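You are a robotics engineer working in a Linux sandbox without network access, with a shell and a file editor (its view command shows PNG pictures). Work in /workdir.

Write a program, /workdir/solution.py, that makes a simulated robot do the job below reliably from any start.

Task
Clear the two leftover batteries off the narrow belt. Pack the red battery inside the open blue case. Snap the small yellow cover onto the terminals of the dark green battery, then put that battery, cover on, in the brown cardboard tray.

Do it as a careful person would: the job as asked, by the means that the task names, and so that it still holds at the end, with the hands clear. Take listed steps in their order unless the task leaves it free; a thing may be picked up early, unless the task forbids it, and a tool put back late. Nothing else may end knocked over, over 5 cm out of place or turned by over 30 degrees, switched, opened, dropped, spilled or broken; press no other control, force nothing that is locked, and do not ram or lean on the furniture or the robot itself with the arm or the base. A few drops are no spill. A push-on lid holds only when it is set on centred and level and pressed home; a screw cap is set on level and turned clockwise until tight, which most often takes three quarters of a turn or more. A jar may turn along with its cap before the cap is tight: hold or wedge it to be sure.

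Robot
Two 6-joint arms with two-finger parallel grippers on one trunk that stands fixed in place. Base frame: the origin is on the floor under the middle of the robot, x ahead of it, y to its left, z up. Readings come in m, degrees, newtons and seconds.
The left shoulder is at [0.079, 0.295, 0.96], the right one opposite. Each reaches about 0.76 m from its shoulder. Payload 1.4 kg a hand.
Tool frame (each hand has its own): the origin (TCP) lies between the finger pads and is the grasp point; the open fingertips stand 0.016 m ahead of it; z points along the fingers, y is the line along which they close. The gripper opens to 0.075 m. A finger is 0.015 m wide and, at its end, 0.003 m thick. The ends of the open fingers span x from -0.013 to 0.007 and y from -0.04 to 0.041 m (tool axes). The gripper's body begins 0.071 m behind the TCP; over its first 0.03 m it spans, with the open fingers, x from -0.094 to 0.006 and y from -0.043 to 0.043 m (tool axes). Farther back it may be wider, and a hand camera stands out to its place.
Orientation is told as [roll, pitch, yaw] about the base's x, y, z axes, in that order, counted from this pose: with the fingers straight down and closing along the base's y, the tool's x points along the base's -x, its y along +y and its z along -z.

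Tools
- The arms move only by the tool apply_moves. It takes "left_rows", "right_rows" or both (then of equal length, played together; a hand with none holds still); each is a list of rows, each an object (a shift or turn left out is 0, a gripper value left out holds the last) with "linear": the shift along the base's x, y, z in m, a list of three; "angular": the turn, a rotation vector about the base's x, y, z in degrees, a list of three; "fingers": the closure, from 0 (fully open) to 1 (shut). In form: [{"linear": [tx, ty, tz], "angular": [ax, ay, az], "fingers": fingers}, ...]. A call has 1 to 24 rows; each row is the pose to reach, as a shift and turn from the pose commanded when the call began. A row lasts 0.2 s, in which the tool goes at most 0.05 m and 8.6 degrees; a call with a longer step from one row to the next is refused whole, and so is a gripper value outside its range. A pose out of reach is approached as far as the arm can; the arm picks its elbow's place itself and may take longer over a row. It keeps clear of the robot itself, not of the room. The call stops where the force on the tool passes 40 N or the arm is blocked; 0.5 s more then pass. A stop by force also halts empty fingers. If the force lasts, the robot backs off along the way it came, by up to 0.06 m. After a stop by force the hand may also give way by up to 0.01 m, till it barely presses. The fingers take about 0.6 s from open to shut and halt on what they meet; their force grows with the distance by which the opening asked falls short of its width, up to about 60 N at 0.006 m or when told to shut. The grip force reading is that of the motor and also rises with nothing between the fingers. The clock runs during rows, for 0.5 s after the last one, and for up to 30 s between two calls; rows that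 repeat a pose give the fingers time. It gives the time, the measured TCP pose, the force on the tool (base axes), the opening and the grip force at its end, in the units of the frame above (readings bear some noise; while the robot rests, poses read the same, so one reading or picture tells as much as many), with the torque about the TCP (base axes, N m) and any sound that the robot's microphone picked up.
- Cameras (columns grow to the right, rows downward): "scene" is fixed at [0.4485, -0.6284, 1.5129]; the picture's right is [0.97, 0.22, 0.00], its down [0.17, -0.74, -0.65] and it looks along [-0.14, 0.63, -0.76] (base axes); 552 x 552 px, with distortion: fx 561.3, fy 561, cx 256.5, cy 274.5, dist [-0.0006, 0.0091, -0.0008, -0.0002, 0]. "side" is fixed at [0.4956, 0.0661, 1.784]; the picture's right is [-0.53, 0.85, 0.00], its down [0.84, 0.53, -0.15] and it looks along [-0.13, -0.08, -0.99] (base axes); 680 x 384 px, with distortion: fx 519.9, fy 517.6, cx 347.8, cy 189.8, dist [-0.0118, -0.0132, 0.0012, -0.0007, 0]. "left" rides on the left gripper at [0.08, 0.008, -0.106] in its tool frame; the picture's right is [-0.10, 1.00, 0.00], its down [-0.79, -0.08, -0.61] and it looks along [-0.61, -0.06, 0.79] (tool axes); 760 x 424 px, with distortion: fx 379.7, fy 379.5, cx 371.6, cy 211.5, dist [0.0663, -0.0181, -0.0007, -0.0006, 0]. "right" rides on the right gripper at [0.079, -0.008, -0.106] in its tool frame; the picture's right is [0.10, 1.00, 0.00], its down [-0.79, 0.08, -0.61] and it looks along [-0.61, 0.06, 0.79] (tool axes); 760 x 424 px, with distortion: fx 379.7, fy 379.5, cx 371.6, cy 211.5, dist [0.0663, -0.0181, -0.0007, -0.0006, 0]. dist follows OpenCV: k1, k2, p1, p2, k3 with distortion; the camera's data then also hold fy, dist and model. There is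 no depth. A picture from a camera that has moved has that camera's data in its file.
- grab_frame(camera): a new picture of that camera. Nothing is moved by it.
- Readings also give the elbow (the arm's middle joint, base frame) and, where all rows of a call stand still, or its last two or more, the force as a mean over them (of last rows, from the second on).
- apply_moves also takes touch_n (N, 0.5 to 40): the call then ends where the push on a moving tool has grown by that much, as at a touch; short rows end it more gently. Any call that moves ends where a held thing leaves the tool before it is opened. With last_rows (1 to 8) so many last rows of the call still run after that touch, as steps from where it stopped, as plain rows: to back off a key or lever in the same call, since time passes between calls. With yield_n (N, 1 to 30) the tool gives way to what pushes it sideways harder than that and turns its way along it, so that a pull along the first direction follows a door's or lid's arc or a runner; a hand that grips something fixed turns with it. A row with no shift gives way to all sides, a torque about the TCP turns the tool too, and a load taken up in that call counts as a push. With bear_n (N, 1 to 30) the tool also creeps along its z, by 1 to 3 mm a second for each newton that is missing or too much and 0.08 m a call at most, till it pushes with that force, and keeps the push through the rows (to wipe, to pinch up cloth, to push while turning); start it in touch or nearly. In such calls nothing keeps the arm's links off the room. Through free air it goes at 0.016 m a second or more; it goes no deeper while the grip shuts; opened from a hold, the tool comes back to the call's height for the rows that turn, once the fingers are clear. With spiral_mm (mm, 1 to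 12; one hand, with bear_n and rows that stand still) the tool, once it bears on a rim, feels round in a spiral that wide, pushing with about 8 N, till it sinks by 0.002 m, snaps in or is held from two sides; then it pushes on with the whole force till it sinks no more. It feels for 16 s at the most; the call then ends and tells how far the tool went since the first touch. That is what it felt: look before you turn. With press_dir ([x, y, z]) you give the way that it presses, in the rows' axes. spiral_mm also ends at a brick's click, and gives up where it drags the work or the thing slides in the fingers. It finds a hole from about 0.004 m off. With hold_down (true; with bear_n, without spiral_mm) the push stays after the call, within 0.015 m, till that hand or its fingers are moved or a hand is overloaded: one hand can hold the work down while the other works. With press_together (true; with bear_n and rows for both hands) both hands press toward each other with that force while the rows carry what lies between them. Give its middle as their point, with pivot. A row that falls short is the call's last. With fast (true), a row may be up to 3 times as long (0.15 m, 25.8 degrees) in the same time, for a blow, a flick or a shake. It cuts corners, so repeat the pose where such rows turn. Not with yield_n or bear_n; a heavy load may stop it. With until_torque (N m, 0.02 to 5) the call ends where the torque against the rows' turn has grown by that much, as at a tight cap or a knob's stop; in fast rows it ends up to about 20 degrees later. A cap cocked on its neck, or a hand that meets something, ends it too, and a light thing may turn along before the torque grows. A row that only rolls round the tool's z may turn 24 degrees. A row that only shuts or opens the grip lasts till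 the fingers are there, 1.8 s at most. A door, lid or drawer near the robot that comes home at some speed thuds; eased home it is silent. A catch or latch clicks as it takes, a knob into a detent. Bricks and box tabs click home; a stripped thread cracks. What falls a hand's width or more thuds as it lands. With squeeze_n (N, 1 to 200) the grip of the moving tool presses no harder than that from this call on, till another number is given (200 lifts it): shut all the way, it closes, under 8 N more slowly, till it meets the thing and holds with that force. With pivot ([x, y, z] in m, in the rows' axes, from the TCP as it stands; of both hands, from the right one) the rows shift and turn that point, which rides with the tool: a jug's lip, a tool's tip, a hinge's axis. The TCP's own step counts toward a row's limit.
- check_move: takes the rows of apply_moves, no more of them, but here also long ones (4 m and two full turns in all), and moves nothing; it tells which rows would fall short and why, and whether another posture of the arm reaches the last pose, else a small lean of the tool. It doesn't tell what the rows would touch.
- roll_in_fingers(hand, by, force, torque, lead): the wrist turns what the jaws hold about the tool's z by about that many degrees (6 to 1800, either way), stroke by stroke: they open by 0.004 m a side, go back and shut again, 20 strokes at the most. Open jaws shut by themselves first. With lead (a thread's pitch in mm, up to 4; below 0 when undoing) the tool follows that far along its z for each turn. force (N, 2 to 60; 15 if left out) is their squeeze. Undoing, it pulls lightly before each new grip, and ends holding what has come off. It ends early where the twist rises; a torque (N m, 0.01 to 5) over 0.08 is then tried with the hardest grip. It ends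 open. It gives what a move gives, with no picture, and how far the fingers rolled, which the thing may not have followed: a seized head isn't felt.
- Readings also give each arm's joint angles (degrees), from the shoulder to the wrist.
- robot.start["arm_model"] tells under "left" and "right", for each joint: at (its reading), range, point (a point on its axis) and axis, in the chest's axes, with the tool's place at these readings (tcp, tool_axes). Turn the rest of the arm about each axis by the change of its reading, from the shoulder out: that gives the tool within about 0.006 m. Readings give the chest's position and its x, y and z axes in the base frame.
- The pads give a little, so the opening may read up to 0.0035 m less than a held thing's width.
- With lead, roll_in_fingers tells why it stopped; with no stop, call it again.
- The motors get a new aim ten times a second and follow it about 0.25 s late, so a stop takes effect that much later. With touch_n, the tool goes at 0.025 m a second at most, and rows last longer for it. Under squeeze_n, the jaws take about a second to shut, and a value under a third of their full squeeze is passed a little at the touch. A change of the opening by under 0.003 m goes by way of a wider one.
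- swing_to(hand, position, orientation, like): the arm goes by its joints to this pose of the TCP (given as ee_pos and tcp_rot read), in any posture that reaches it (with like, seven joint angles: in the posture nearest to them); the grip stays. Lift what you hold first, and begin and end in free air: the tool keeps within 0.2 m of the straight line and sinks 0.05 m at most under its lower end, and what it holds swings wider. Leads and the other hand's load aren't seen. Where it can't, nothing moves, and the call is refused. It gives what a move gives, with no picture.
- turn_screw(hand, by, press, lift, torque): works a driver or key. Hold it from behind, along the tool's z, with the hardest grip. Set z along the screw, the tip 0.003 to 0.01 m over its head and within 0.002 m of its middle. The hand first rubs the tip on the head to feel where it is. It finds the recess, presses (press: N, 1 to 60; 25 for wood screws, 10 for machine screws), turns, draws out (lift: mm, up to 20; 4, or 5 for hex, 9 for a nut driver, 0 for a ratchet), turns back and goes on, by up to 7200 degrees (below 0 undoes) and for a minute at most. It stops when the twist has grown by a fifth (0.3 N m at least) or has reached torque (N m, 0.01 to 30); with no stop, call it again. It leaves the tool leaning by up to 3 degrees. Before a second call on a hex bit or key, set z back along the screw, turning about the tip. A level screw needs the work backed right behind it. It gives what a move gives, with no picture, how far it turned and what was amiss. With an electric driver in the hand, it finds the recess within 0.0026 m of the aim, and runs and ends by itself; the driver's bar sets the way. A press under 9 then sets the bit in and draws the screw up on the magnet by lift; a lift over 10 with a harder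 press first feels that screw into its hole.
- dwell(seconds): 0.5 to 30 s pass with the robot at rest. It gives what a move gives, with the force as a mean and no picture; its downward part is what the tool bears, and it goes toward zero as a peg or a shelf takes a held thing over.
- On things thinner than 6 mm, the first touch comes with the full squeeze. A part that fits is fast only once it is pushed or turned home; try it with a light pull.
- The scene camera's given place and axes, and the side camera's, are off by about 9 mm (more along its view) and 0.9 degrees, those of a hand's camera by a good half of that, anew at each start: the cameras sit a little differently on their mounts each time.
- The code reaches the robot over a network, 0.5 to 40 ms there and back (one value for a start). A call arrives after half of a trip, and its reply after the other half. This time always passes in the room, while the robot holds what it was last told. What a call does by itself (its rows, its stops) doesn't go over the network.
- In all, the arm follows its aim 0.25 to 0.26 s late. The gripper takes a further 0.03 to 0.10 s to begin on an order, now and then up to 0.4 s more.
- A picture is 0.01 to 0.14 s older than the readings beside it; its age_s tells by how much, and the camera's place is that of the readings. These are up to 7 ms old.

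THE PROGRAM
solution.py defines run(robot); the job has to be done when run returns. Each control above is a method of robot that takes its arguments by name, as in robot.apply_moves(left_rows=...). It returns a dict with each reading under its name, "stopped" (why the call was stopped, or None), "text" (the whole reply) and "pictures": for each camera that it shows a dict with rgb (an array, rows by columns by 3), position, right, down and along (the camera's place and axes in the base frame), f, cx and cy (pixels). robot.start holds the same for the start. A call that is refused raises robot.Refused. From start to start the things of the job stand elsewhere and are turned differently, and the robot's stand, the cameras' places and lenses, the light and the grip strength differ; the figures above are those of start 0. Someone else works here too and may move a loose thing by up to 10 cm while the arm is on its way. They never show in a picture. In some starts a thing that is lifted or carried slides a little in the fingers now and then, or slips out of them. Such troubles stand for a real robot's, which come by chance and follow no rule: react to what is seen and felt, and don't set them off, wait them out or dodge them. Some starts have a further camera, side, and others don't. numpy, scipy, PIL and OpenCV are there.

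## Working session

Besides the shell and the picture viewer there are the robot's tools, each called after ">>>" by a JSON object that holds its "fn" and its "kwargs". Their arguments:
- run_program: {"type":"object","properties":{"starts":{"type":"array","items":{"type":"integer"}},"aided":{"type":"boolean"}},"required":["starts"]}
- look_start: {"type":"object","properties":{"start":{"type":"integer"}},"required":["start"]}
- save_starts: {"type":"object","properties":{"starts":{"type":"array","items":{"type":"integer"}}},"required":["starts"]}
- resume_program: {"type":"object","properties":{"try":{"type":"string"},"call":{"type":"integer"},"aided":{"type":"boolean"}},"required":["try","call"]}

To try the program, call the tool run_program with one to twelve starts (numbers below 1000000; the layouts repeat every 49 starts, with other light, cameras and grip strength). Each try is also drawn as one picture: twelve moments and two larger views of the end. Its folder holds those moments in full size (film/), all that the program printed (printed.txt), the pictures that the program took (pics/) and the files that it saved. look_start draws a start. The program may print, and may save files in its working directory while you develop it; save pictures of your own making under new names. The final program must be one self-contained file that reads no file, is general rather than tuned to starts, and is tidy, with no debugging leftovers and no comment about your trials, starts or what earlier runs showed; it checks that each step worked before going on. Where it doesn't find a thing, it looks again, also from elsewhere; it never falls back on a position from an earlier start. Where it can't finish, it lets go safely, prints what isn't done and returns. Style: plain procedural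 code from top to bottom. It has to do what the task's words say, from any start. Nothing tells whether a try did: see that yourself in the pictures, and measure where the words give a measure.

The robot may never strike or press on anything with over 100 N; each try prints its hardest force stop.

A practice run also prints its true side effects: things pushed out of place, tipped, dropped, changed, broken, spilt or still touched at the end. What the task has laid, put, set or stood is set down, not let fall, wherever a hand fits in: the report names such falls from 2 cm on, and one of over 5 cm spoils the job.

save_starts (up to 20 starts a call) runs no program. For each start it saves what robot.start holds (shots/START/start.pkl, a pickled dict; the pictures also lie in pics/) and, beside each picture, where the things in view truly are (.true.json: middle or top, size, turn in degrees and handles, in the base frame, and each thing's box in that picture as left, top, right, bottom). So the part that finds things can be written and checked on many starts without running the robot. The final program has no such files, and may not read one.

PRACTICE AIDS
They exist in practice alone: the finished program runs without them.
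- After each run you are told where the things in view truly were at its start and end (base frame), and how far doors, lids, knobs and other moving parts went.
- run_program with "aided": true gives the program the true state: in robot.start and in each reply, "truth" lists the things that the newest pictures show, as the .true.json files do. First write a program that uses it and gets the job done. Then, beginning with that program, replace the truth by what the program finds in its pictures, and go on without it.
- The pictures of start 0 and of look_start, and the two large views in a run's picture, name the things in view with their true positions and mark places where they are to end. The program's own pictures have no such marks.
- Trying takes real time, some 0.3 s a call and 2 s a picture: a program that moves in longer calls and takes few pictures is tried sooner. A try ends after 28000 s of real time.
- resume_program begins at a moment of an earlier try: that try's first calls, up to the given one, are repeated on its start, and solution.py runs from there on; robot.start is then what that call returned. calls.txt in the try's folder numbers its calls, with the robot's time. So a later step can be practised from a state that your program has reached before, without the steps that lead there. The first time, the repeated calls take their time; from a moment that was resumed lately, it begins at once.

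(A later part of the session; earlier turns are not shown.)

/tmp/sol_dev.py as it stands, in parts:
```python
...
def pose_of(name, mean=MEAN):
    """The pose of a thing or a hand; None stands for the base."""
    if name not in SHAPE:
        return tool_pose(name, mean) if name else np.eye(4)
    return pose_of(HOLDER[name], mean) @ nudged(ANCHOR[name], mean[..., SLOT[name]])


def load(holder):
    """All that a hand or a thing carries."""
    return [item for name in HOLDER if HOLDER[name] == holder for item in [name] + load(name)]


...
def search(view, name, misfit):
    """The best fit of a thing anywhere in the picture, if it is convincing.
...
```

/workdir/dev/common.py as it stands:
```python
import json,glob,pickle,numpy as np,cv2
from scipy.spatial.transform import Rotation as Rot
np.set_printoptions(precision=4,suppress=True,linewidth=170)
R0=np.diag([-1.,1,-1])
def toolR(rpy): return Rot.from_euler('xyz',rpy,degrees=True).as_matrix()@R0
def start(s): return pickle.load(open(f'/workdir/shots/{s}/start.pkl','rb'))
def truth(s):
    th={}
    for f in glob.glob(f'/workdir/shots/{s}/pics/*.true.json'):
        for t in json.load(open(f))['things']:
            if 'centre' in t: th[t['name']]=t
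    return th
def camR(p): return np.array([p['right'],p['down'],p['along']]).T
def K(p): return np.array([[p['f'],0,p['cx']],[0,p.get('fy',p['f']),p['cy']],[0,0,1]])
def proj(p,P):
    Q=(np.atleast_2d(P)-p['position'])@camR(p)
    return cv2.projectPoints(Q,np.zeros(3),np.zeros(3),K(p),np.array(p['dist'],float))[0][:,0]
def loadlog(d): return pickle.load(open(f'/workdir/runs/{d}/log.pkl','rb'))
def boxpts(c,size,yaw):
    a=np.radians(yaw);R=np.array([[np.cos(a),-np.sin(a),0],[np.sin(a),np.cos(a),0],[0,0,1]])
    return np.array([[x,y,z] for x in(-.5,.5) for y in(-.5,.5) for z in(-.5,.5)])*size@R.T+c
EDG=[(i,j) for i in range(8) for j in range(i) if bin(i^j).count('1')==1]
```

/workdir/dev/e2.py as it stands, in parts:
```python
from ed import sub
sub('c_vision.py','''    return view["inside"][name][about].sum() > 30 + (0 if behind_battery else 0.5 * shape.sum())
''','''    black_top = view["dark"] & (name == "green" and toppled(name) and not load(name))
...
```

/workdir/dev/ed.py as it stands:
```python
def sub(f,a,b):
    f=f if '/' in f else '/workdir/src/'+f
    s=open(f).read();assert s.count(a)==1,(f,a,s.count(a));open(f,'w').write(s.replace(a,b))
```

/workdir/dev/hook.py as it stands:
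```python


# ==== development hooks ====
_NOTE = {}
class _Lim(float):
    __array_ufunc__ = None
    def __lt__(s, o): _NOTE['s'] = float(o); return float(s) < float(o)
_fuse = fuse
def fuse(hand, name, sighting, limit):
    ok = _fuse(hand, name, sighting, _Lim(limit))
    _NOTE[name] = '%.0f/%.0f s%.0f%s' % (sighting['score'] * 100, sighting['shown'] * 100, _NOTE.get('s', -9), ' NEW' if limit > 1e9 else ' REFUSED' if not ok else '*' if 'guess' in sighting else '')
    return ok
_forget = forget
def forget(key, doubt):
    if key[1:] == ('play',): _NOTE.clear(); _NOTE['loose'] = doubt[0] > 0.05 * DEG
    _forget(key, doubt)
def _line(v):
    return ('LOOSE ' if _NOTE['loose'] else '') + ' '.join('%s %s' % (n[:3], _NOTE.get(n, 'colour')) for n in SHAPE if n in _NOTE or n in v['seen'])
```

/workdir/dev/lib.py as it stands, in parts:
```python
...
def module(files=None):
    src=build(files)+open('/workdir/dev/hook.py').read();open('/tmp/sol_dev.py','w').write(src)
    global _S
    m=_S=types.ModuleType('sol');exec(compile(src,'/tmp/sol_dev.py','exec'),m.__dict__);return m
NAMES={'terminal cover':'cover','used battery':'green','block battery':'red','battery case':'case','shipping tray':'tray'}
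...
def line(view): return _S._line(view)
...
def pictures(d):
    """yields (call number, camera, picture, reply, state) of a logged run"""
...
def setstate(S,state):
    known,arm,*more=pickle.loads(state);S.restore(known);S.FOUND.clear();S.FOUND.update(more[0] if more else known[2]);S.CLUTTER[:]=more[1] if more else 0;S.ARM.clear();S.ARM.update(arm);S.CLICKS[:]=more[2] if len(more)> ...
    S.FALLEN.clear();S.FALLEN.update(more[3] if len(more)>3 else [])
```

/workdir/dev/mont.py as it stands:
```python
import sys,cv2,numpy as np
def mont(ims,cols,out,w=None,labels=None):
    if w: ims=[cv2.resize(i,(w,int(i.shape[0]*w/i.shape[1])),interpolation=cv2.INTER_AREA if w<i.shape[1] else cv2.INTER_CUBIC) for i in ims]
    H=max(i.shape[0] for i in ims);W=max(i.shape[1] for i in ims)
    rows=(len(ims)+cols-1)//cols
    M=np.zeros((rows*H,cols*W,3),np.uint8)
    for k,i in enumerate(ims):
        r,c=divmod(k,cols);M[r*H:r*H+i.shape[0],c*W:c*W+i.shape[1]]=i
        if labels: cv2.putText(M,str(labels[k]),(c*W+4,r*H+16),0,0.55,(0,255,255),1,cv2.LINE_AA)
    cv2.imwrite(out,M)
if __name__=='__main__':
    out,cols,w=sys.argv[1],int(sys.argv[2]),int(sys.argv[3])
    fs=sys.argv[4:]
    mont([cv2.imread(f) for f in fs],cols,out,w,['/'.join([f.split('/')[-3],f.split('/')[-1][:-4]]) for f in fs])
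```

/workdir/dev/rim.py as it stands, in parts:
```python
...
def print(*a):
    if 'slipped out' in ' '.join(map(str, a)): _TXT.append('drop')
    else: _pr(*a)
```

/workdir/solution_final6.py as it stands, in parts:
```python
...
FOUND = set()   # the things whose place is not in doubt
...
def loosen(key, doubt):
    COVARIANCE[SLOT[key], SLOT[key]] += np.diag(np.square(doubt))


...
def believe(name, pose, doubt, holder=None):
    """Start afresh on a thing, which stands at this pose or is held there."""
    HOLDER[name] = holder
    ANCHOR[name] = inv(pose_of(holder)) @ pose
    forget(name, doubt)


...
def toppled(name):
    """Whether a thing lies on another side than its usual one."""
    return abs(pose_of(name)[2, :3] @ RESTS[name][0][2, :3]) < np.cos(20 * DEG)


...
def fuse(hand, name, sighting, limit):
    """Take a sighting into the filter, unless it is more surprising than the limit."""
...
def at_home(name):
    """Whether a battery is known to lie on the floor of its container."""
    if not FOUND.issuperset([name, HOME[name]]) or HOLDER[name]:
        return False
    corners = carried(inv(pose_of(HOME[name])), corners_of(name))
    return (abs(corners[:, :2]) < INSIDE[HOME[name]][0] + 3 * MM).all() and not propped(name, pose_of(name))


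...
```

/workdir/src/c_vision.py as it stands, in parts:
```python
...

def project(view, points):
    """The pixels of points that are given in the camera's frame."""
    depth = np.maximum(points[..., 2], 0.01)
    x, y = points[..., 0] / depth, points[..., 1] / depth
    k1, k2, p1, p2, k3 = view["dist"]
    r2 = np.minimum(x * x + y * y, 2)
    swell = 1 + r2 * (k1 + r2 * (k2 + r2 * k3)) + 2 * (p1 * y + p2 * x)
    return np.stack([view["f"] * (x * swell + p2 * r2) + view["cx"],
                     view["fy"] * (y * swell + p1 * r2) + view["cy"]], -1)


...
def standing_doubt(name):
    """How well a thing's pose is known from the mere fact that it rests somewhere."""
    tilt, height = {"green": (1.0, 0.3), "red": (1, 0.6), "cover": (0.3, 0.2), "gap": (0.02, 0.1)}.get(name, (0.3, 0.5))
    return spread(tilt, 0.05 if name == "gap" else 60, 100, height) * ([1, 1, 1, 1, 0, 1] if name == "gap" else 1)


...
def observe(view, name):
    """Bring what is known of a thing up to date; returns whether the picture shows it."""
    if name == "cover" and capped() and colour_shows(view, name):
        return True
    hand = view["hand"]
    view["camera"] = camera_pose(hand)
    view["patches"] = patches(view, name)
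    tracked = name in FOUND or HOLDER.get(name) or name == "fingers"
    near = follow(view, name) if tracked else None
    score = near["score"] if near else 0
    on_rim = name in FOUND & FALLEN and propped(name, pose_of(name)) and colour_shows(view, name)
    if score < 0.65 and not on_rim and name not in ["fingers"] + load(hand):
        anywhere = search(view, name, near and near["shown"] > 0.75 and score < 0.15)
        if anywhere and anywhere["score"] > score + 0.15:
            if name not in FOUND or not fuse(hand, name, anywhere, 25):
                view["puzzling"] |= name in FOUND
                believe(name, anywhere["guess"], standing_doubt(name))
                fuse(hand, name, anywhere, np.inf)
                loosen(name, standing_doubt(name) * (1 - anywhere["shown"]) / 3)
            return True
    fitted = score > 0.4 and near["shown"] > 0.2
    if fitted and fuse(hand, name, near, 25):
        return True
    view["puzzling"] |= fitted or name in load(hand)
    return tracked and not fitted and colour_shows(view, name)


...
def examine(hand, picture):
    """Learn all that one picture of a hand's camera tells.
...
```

View /workdir/dev/m.png

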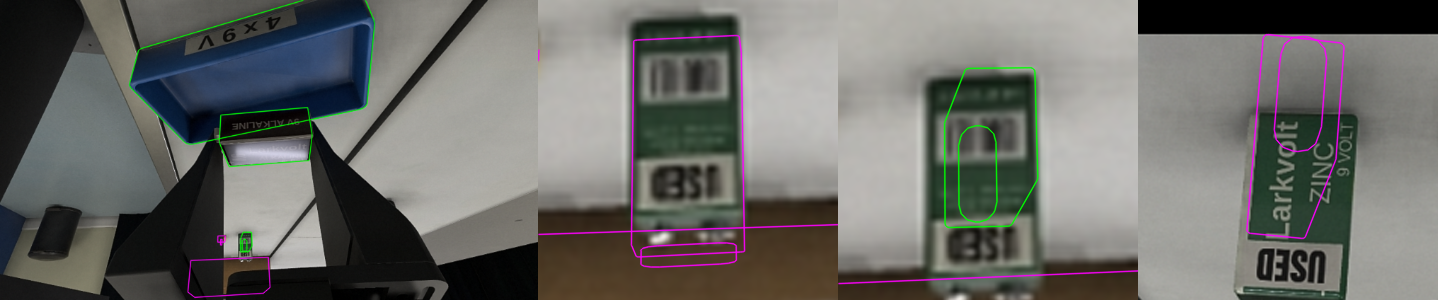

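```bash
cd /workdir/dev; cat > q13.py <<'E'
from lib import *
import os,re
from numpy.linalg import norm
S=module();N={v:k for k,v in NAMES.items()};rows=[];runs=0
for d in sorted(glob.glob('/workdir/runs/0[3456]*_start*')):
    if not os.path.exists(d+'/log.pkl'): continue
    st,L=pickle.load(open(d+'/log.pkl','rb'));G=[(k+1,x) for k,x in enumerate(L) if x[0]=='grab_frame'];runs+=1
    T={int(m[1]):l for l in open(d+'/trace.txt') if (m:=re.match(r'\s+#(\d+) [lr] ',l))}
    for (k,x),(k2,y) in zip(G,G[1:]):
        for n in N:
            if not re.search(n[:3]+r' \d+/\d+ s-?\d+ NEW',T.get(k,'')): continue
            tr={t['name']:t for t in x[2].get('truth') or [] if 'centre' in t}
            try: setstate(S,x[3])
            except Exception: continue
            if n not in S.FOUND or N[n] not in tr: continue
            c=np.array(tr[N[n]]['centre']);a=S.pose_of(n)[:3,3];setstate(S,y[3]);b=S.pose_of(n)[:3,3]
            eye=x[2]['pictures'][x[1]['camera']]['position'];w=[1,1,3]
            rows.append((round(norm(b-eye),2),n,round(norm((a-c)*w)*1e3),round(norm((b-c)*w)*1e3),d[14:],k))
print(runs,len(rows))
for r in sorted(rows):
    if r[0]>.28: print(*r)
E
OMP_NUM_THREADS=1 timeout 500 python3 q13.py
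```

```text
82 84
0.29 red 11 18 039_start146 120
0.29 red 73 6 039_start154 47
0.29 red 75 17 038_start150 55
0.29 red 81 12 040_start140 57
0.29 red 86 14 040_start150 43
0.3 red 16 9 039_start154 82
0.3 red 34 11 039_start146 118
0.3 red 35 17 039_start152 113
0.3 red 45 44 038_start150 178
0.3 red 87 17 038_start150 87
0.3 tray 19 15 067_start284036 139
0.31 green 30 13 041_start207 187
0.31 red 14 9 036_start140 138
0.31 red 14 9 036_start140 242
0.31 red 18 5 039_start144 80
0.31 red 25 16 039_start150 145
0.31 red 38 40 039_start152 38
0.31 red 42 43 038_start150 142
0.31 red 72 73 039_start144 180
0.31 red 84 72 039_start144 178
0.32 green 53 22 064_start31 8
0.32 red 3 4 042_start196 89
0.32 red 22 8 037_start142 40
0.32 red 32 42 038_start150 125
0.32 red 34 43 038_start150 163
0.32 red 35 43 038_start150 197
0.32 red 41 83 038_start146 54
0.32 red 42 42 038_start150 127
0.32 red 42 44 038_start150 182
0.32 red 43 44 038_start150 144
0.32 red 43 45 038_start150 165
0.32 red 43 45 038_start150 199
0.32 red 70 81 040_start140 55
0.32 red 79 70 040_start140 94
0.32 red 83 81 038_start146 56
0.33 red 22 35 038_start150 159
0.33 red 81 81 037_start43 44
0.33 red 81 81 038_start43 42
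0.33 red 81 83 039_start144 40
0.33 red 84 73 039_start154 45
0.34 green 6 9 039_start152 10
0.34 red 14 34 038_start150 193
0.34 red 19 45 038_start150 176
0.34 red 85 86 039_start153 82
0.35 red 83 41 038_start146 52
0.36 tray 5 9 042_start197 71
0.4 case 14 51 067_start284036 98
0.42 case 10 33 042_start200 84
0.42 tray 7 5 042_start197 42
0.48 case 41 13 042_start200 111
0.55 green 5 34 068_start56727 28
```

```bash
cd /workdir/dev; PYTHONPATH=. python3 - <<'E' && python3 mk.py && awk 'length>120' ../solution.py | wc -l
from ed import sub
sub('c_vision.py','''            if name not in FOUND or not fuse(hand, name, anywhere, 25):
                view["puzzling"] |= name in FOUND
                believe(name, anywhere["guess"], standing_doubt(name))
                fuse(hand, name, anywhere, np.inf)
                loosen(name, standing_doubt(name) * (1 - anywhere["shown"]) / 3)
            return True
''','''            if name in FOUND and fuse(hand, name, anywhere, 25):
                return True
            if name not in FOUND - {"gap"} or norm(anywhere["pose"][:3, 3]) < FAR_OFF:
                view["puzzling"] |= name in FOUND
                believe(name, anywhere["guess"], standing_doubt(name))
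                fuse(hand, name, anywhere, np.inf)
                loosen(name, standing_doubt(name) * (1 - anywhere["shown"]) / 3)
                return True
''')
sub('c_vision.py','''seeing

def project''','''seeing

FAR_OFF = 0.38      # a sighting from farther away than this does not overrule a known place


def project''')
E
cat > q14.py <<'E'
from lib import *
S=module()
for d,ks in(('068_start56727',[28]),('067_start284036',[98]),('064_start31',[8])):
    for k,c,p,rep,state in pictures(d):
        if k in ks: setstate(S,state);v=S.examine(c,p());print(d,k,line(v),'| toppled',S.toppled('green'),'home',S.at_home('red'))
E
OMP_NUM_THREADS=1 python3 q14.py; cd ..; cp solution.py solution_final7.py; rm -rf src_backup14; cp -r src src_backup14; diff solution_final6.py solution_final7.py | wc -l
```

```text
1591 lines
unused []
0
068_start56727 28 LOOSE cas 65/76 s0 gap 91/70 s1 gre 55/100 s2 red colour | toppled False home False
067_start284036 98 cas 56/64 s5 gap 89/21 s0 gre 91/88 s2 cov colour | toppled False home True
064_start31 8 LOOSE cas 70/82 s0 NEW gap 100/32 s1 gre 84/100 s1 NEW red 63/100 s4 | toppled False home False
42
```

>>> {"fn": "run_program", "kwargs": {"starts": [438746,171425,524572,788951,735266,967181,324345,497465,859037,71347,212484,153967]}}

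```text
start 438746: the program ran to its end; ended at 168 s after 126 calls; force stops 0; side effects: none; picture: runs/069_start438746/film.png
truly, at the start (base frame, m): block battery middle [0.483, 0.078, 0.744], turned 78.0 degrees; blue battery case top [0.448, 0.31, 0.738], turned 75.0 degrees; used battery middle [0.432, 0.109, 0.759], turned 100.0 degrees; shipping tray top [0.47, -0.254, 0.739], turned -89.0 degrees; battery case middle [0.448, 0.31, 0.748], turned 75.0 degrees; terminal cover middle [0.42, -0.05, 0.741], turned -90.0 degrees; shipping tray middle [0.47, -0.254, 0.77], turned -89.0 degrees
truly, at the end (base frame, m): block battery middle [0.448, 0.31, 0.748], turned 169.0 degrees; blue battery case top [0.448, 0.31, 0.738], turned 75.0 degrees; used battery middle [0.467, -0.254, 0.763], turned -2.0 degrees; shipping tray top [0.47, -0.254, 0.739], turned -89.0 degrees; terminal cover middle [0.467, -0.254, 0.791], turned 178.0 degrees; battery case middle [0.448, 0.31, 0.748], turned 75.0 degrees; shipping tray middle [0.47, -0.254, 0.77], turned -89.0 degrees
truly, parts that move: infeed start button slides from 0 (shut) to 3 (open) mm: -0 at the start, -0 to -0 on the way, -0 at the end; infeed mode selector turns from -35 (shut) to 35 (open) degrees: -35 at the start, -35 to -35 on the way, -35 at the end; infeed emergency stop slides from 0 (shut) to 6 (open) mm: 0 at the start, 0 to 0 on the way, 0 at the end; infeed main switch turns from 0 (shut) to 90 (open) degrees: 90 at the start, 90 to 90 on the way, 90 at the end

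start 171425: the program ran to its end; ended at 156 s after 121 calls; force stops 0; side effects: none; picture: runs/069_start171425/film.png
truly, at the start (base frame, m): block battery middle [0.449, 0.221, 0.744], turned 164.0 degrees; blue battery case top [0.443, 0.323, 0.738], turned -161.0 degrees; used battery middle [0.399, 0.05, 0.759], turned 44.0 degrees; shipping tray top [0.456, -0.314, 0.739], turned -86.0 degrees; terminal cover middle [0.42, -0.1, 0.741], turned -90.0 degrees; shipping tray middle [0.456, -0.314, 0.77], turned -86.0 degrees; battery case middle [0.443, 0.323, 0.748], turned -161.0 degrees; tape measure middle [0.65, 0.184, 0.768], turned -90.0 degrees
truly, at the end (base frame, m): block battery middle [0.446, 0.324, 0.748], turned 112.0 degrees; blue battery case top [0.443, 0.323, 0.738], turned -161.0 degrees; used battery middle [0.455, -0.317, 0.763], turned -83.0 degrees; shipping tray top [0.456, -0.314, 0.739], turned -86.0 degrees; terminal cover middle [0.455, -0.317, 0.791], turned 97.0 degrees; shipping tray middle [0.456, -0.314, 0.77], turned -86.0 degrees; battery case middle [0.443, 0.323, 0.748], turned -161.0 degrees
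truly, parts that move: infeed mode selector turns from -35 (shut) to 35 (open) degrees: -35 at the start, -35 to -35 on the way, -35 at the end; infeed start button slides from 0 (shut) to 3 (open) mm: -0 at the start, -0 to -0 on the way, -0 at the end; infeed emergency stop slides from 0 (shut) to 6 (open) mm: 0 at the start, 0 to 0 on the way, 0 at the end; infeed main switch turns from 0 (shut) to 90 (open) degrees: 90 at the start, 90 to 90 on the way, 90 at the end

start 524572: the program ran to its end; ended at 201 s after 156 calls; force stops 0; side effects: none; picture: runs/069_start524572/film.png
truly, at the start (base frame, m): block battery middle [0.442, 0.135, 0.744], turned 95.0 degrees; blue battery case top [0.459, 0.239, 0.738], turned 89.0 degrees; used battery middle [0.554, -0.118, 0.759], turned 143.0 degrees; shipping tray top [0.507, -0.354, 0.74], turned -159.0 degrees; terminal cover middle [0.47, -0.15, 0.741], turned -90.0 degrees; battery case middle [0.459, 0.239, 0.748], turned 89.0 degrees; shipping tray middle [0.507, -0.354, 0.771], turned -159.0 degrees
truly, at the end (base frame, m): block battery middle [0.459, 0.241, 0.748], turned -178.0 degrees; blue battery case top [0.459, 0.239, 0.738], turned 89.0 degrees; used battery middle [0.508, -0.353, 0.764], turned -153.0 degrees; shipping tray top [0.507, -0.354, 0.74], turned -159.0 degrees; terminal cover middle [0.508, -0.353, 0.791], turned -151.0 degrees; shipping tray middle [0.507, -0.354, 0.771], turned -159.0 degrees; battery case middle [0.459, 0.239, 0.748], turned 89.0 degrees
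truly, parts that move: infeed mode selector turns from -35 (shut) to 35 (open) degrees: -35 at the start, -35 to -35 on the way, -35 at the end; infeed start button slides from 0 (shut) to 3 (open) mm: -0 at the start, -0 to -0 on the way, -0 at the end; infeed emergency stop slides from 0 (shut) to 6 (open) mm: 0 at the start, 0 to 0 on the way, 0 at the end

start 788951: the program ran to its end; ended at 170 s after 122 calls; force stops 0; side effects: none; picture: runs/069_start788951/film.png
truly, at the start (base frame, m): block battery middle [0.463, 0.248, 0.744], turned 139.0 degrees; blue battery case top [0.486, 0.353, 0.739], turned -169.0 degrees; used battery middle [0.556, 0.117, 0.759], turned -164.0 degrees; shipping tray top [0.505, -0.204, 0.74], turned 111.0 degrees; battery case middle [0.486, 0.353, 0.748], turned -169.0 degrees; terminal cover middle [0.47, -0.05, 0.741], turned -90.0 degrees; shipping tray middle [0.505, -0.204, 0.771], turned 111.0 degrees
truly, at the end (base frame, m): block battery middle [0.487, 0.353, 0.748], turned 102.0 degrees; blue battery case top [0.486, 0.353, 0.738], turned -169.0 degrees; used battery middle [0.505, -0.208, 0.764], turned 118.0 degrees; shipping tray top [0.505, -0.204, 0.74], turned 111.0 degrees; battery case middle [0.486, 0.353, 0.748], turned -169.0 degrees; terminal cover middle [0.505, -0.208, 0.791], turned -62.0 degrees; shipping tray middle [0.505, -0.204, 0.771], turned 111.0 degrees
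truly, parts that move: infeed mode selector turns from -35 (shut) to 35 (open) degrees: -35 at the start, -35 to -35 on the way, -35 at the end; infeed start button slides from 0 (shut) to 3 (open) mm: -0 at the start, -0 to -0 on the way, -0 at the end; infeed emergency stop slides from 0 (shut) to 6 (open) mm: 0 at the start, 0 to 0 on the way, 0 at the end; infeed main switch turns from 0 (shut) to 90 (open) degrees: 90 at the start, 90 to 90 on the way, 90 at the end

start 735266: the program ran to its end; ended at 161 s after 127 calls; force stops 0; side effects: none; picture: runs/069_start735266/film.png
truly, at the start (base frame, m): block battery middle [0.481, 0.098, 0.744], turned -75.0 degrees; blue battery case top [0.462, 0.334, 0.738], turned -5.0 degrees; used battery middle [0.471, -0.093, 0.759], turned -77.0 degrees; shipping tray top [0.464, -0.371, 0.74], turned 114.0 degrees; terminal cover middle [0.42, -0.1, 0.741], turned -90.0 degrees; battery case middle [0.462, 0.334, 0.748], turned -5.0 degrees; shipping tray middle [0.464, -0.371, 0.771], turned 114.0 degrees
truly, at the end (base frame, m): block battery middle [0.464, 0.333, 0.748], turned 80.0 degrees; blue battery case top [0.462, 0.334, 0.738], turned -5.0 degrees; used battery middle [0.466, -0.373, 0.764], turned 107.0 degrees; shipping tray top [0.464, -0.371, 0.74], turned 114.0 degrees; terminal cover middle [0.466, -0.373, 0.791], turned 105.0 degrees; shipping tray middle [0.464, -0.371, 0.771], turned 114.0 degrees; battery case middle [0.462, 0.334, 0.748], turned -5.0 degrees; tape measure middle [0.65, 0.281, 0.768], turned -90.0 degrees
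truly, parts that move: infeed mode selector turns from -35 (shut) to 35 (open) degrees: -35 at the start, -35 to -35 on the way, -35 at the end; infeed start button slides from 0 (shut) to 3 (open) mm: -0 at the start, -0 to -0 on the way, -0 at the end; infeed emergency stop slides from 0 (shut) to 6 (open) mm: 0 at the start, 0 to 0 on the way, 0 at the end; infeed main switch turns from 0 (shut) to 90 (open) degrees: 90 at the start, 90 to 90 on the way, 90 at the end

start 967181: the program ran to its end; ended at 226 s after 176 calls; force stops 0; side effects: none; picture: runs/069_start967181/film.png
truly, at the start (base frame, m): block battery middle [0.532, 0.109, 0.744], turned -48.0 degrees; blue battery case top [0.507, 0.296, 0.738], turned 163.0 degrees; used battery middle [0.504, 0.015, 0.759], turned -58.0 degrees; shipping tray top [0.501, -0.271, 0.74], turned 6.0 degrees; terminal cover middle [0.47, -0.05, 0.741], turned -90.0 degrees; shipping tray middle [0.501, -0.271, 0.771], turned 6.0 degrees; battery case middle [0.507, 0.296, 0.748], turned 163.0 degrees
truly, at the end (base frame, m): block battery middle [0.49, 0.299, 0.748], turned 77.0 degrees; blue battery case top [0.507, 0.296, 0.738], turned 163.0 degrees; used battery middle [0.503, -0.272, 0.764], turned 13.0 degrees; shipping tray top [0.501, -0.271, 0.74], turned 6.0 degrees; terminal cover middle [0.504, -0.272, 0.791], turned 14.0 degrees; shipping tray middle [0.501, -0.271, 0.771], turned 6.0 degrees; battery case middle [0.507, 0.296, 0.748], turned 163.0 degrees
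truly, parts that move: infeed mode selector turns from -35 (shut) to 35 (open) degrees: -35 at the start, -35 to -35 on the way, -35 at the end; infeed start button slides from 0 (shut) to 3 (open) mm: -0 at the start, -0 to -0 on the way, -0 at the end; infeed emergency stop slides from 0 (shut) to 6 (open) mm: 0 at the start, 0 to 0 on the way, 0 at the end; infeed main switch turns from 0 (shut) to 90 (open) degrees: 90 at the start, 90 to 90 on the way, 90 at the end

start 324345: the program ran to its end; ended at 157 s after 120 calls; force stops 0; side effects: none; picture: runs/069_start324345/film.png
truly, at the start (base frame, m): block battery middle [0.494, 0.052, 0.744], turned 25.0 degrees; blue battery case top [0.5, 0.262, 0.738], turned 34.0 degrees; used battery middle [0.452, -0.055, 0.759], turned 2.0 degrees; shipping tray top [0.495, -0.336, 0.74], turned -106.0 degrees; terminal cover middle [0.47, -0.1, 0.741], turned -90.0 degrees; battery case middle [0.5, 0.262, 0.748], turned 34.0 degrees; shipping tray middle [0.495, -0.336, 0.771], turned -106.0 degrees
truly, at the end (base frame, m): block battery middle [0.496, 0.262, 0.748], turned -56.0 degrees; blue battery case top [0.502, 0.263, 0.738], turned 34.0 degrees; used battery middle [0.494, -0.334, 0.764], turned -102.0 degrees; shipping tray top [0.495, -0.336, 0.74], turned -106.0 degrees; terminal cover middle [0.494, -0.334, 0.791], turned -102.0 degrees; shipping tray middle [0.495, -0.336, 0.771], turned -106.0 degrees; battery case middle [0.502, 0.263, 0.748], turned 34.0 degrees
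truly, parts that move: infeed start button slides from 0 (shut) to 3 (open) mm: -0 at the start, -0 to -0 on the way, -0 at the end; infeed mode selector turns from -35 (shut) to 35 (open) degrees: -35 at the start, -35 to -35 on the way, -35 at the end; infeed emergency stop slides from 0 (shut) to 6 (open) mm: 0 at the start, 0 to 0 on the way, 0 at the end; infeed main switch turns from 0 (shut) to 90 (open) degrees: 90 at the start, 90 to 90 on the way, 90 at the end

start 497465: the program ran to its end; ended at 237 s after 180 calls; force stops 0; side effects: none; picture: runs/069_start497465/film.png
truly, at the start (base frame, m): block battery middle [0.613, 0.078, 0.744], turned 87.0 degrees; blue battery case top [0.555, 0.287, 0.738], turned -63.0 degrees; used battery middle [0.523, 0.04, 0.759], turned -138.0 degrees; shipping tray top [0.556, -0.244, 0.74], turned 168.0 degrees; terminal cover middle [0.52, -0.05, 0.741], turned -90.0 degrees; shipping tray middle [0.556, -0.244, 0.771], turned 168.0 degrees
truly, at the end (base frame, m): block battery middle [0.548, 0.301, 0.748], turned 111.0 degrees; blue battery case top [0.555, 0.287, 0.738], turned -63.0 degrees; used battery middle [0.527, -0.239, 0.764], turned 168.0 degrees; shipping tray top [0.556, -0.244, 0.74], turned 168.0 degrees; terminal cover middle [0.527, -0.239, 0.791], turned -12.0 degrees; battery case middle [0.555, 0.287, 0.748], turned -63.0 degrees; shipping tray middle [0.556, -0.244, 0.771], turned 168.0 degrees
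truly, parts that move: infeed start button slides from 0 (shut) to 3 (open) mm: -0 at the start, -0 to -0 on the way, -0 at the end; infeed mode selector turns from -35 (shut) to 35 (open) degrees: -35 at the start, -35 to -35 on the way, -35 at the end; infeed emergency stop slides from 0 (shut) to 6 (open) mm: 0 at the start, 0 to 0 on the way, 0 at the end; infeed main switch turns from 0 (shut) to 90 (open) degrees: 90 at the start, 90 to 90 on the way, 90 at the end

start 859037: the program ran to its end; ended at 174 s after 134 calls; force stops 0; side effects: none; picture: runs/069_start859037/film.png
truly, at the start (base frame, m): block battery middle [0.518, 0.058, 0.744], turned 135.0 degrees; blue battery case top [0.494, 0.304, 0.738], turned 167.0 degrees; used battery middle [0.387, 0.096, 0.759], turned 158.0 degrees; shipping tray top [0.453, -0.33, 0.74], turned 62.0 degrees; terminal cover middle [0.42, -0.05, 0.741], turned -90.0 degrees; shipping tray middle [0.453, -0.33, 0.771], turned 62.0 degrees; battery case middle [0.494, 0.304, 0.748], turned 167.0 degrees
truly, at the end (base frame, m): block battery middle [0.493, 0.307, 0.748], turned -101.0 degrees; blue battery case top [0.494, 0.304, 0.738], turned 167.0 degrees; used battery middle [0.455, -0.327, 0.764], turned 60.0 degrees; shipping tray top [0.453, -0.33, 0.74], turned 62.0 degrees; terminal cover middle [0.455, -0.327, 0.791], turned -119.0 degrees; shipping tray middle [0.453, -0.33, 0.771], turned 62.0 degrees; battery case middle [0.494, 0.304, 0.748], turned 167.0 degrees
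truly, parts that move: infeed start button slides from 0 (shut) to 3 (open) mm: -0 at the start, -0 to -0 on the way, -0 at the end; infeed mode selector turns from -35 (shut) to 35 (open) degrees: -35 at the start, -35 to -35 on the way, -35 at the end; infeed emergency stop slides from 0 (shut) to 6 (open) mm: 0 at the start, 0 to 0 on the way, 0 at the end; infeed main switch turns from 0 (shut) to 90 (open) degrees: 90 at the start, 90 to 90 on the way, 90 at the end

start 71347: the program ran to its end; ended at 223 s after 167 calls; force stops 0; side effects: none; picture: runs/069_start71347/film.png
truly, at the start (base frame, m): block battery middle [0.54, 0.063, 0.744], turned -82.0 degrees; blue battery case top [0.589, 0.183, 0.738], turned 66.0 degrees; used battery middle [0.61, 0.006, 0.759], turned -132.0 degrees; shipping tray top [0.546, -0.372, 0.74], turned 5.0 degrees; terminal cover middle [0.52, -0.1, 0.741], turned -90.0 degrees; battery case middle [0.589, 0.183, 0.748], turned 66.0 degrees; shipping tray middle [0.546, -0.372, 0.771], turned 5.0 degrees
truly, at the end (base frame, m): block battery middle [0.588, 0.18, 0.748], turned -20.0 degrees; blue battery case top [0.589, 0.183, 0.738], turned 66.0 degrees; used battery middle [0.52, -0.375, 0.764], turned -163.0 degrees; shipping tray top [0.546, -0.372, 0.74], turned 5.0 degrees; terminal cover middle [0.52, -0.375, 0.791], turned -162.0 degrees; shipping tray middle [0.546, -0.372, 0.771], turned 5.0 degrees; battery case middle [0.589, 0.183, 0.748], turned 66.0 degrees
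truly, parts that move: infeed mode selector turns from -35 (shut) to 35 (open) degrees: -35 at the start, -35 to -35 on the way, -35 at the end; infeed start button slides from 0 (shut) to 3 (open) mm: -0 at the start, -0 to -0 on the way, -0 at the end; infeed emergency stop slides from 0 (shut) to 6 (open) mm: 0 at the start, 0 to 0 on the way, 0 at the end; infeed main switch turns from 0 (shut) to 90 (open) degrees: 90 at the start, 90 to 90 on the way, 90 at the end

start 212484: the program ran to its end; ended at 187 s after 138 calls; force stops 0; side effects: none; picture: runs/069_start212484/film.png
truly, at the start (base frame, m): block battery middle [0.563, 0.132, 0.744], turned 34.0 degrees; blue battery case top [0.519, 0.375, 0.738], turned -162.0 degrees; used battery middle [0.564, 0.033, 0.759], turned -17.0 degrees; shipping tray top [0.505, -0.306, 0.74], turned -8.0 degrees; terminal cover middle [0.47, -0.05, 0.741], turned -90.0 degrees; shipping tray middle [0.505, -0.306, 0.771], turned -8.0 degrees; battery case middle [0.519, 0.375, 0.748], turned -162.0 degrees
truly, at the end (base frame, m): block battery middle [0.518, 0.375, 0.748], turned -62.0 degrees; blue battery case top [0.519, 0.375, 0.738], turned -162.0 degrees; used battery middle [0.506, -0.287, 0.764], turned 88.0 degrees; shipping tray top [0.505, -0.306, 0.74], turned -8.0 degrees; terminal cover middle [0.506, -0.287, 0.791], turned 89.0 degrees; shipping tray middle [0.505, -0.306, 0.771], turned -8.0 degrees; battery case middle [0.519, 0.375, 0.748], turned -162.0 degrees
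truly, parts that move: infeed mode selector turns from -35 (shut) to 35 (open) degrees: -35 at the start, -35 to -35 on the way, -35 at the end; infeed emergency stop slides from 0 (shut) to 6 (open) mm: 0 at the start, 0 to 0 on the way, 0 at the end; infeed main switch turns from 0 (shut) to 90 (open) degrees: 90 at the start, 90 to 90 on the way, 90 at the end
Setback: the red battery is not where it was

start 153967: the program ran to its end; ended at 222 s after 162 calls; force stops 0; side effects: none; picture: runs/069_start153967/film.png
truly, at the start (base frame, m): block battery middle [0.539, 0.164, 0.744], turned -38.0 degrees; blue battery case top [0.527, 0.281, 0.738], turned -37.0 degrees; used battery middle [0.454, 0.118, 0.759], turned 103.0 degrees; shipping tray top [0.509, -0.203, 0.74], turned 69.0 degrees; terminal cover middle [0.47, -0.05, 0.741], turned -90.0 degrees; shipping tray middle [0.509, -0.203, 0.771], turned 69.0 degrees; battery case middle [0.527, 0.281, 0.748], turned -37.0 degrees
truly, at the end (base frame, m): block battery middle [0.526, 0.284, 0.748], turned 46.0 degrees; blue battery case top [0.527, 0.281, 0.738], turned -37.0 degrees; used battery middle [0.511, -0.204, 0.753], turned 6.0 degrees; shipping tray top [0.509, -0.203, 0.74], turned 69.0 degrees; battery case middle [0.527, 0.281, 0.748], turned -37.0 degrees; shipping tray middle [0.509, -0.203, 0.771], turned 69.0 degrees; terminal cover middle [0.537, -0.212, 0.753], turned 140.0 degrees
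truly, parts that move: infeed mode selector turns from -35 (shut) to 35 (open) degrees: -35 at the start, -35 to -35 on the way, -35 at the end; infeed start button slides from 0 (shut) to 3 (open) mm: -0 at the start, -0 to -0 on the way, -0 at the end; infeed emergency stop slides from 0 (shut) to 6 (open) mm: 0 at the start, 0 to 0 on the way, 0 at the end; infeed main switch turns from 0 (shut) to 90 (open) degrees: 90 at the start, 90 to 90 on the way, 90 at the end
Setback: stopped in row 9 (right hand): the held thing left the tool; the commanded pose is now the measured one
```

```bash
cd /workdir; cmp solution.py solution_final7.py && echo same; wc -l solution.py; ls runs | tail -15
```

```text
same
1591 solution.py
068_start56727
068_start684849
068_start825252
069_start153967
069_start171425
069_start212484
069_start324345
069_start438746
069_start497465
069_start524572
069_start71347
069_start735266
069_start788951
069_start859037
069_start967181
```

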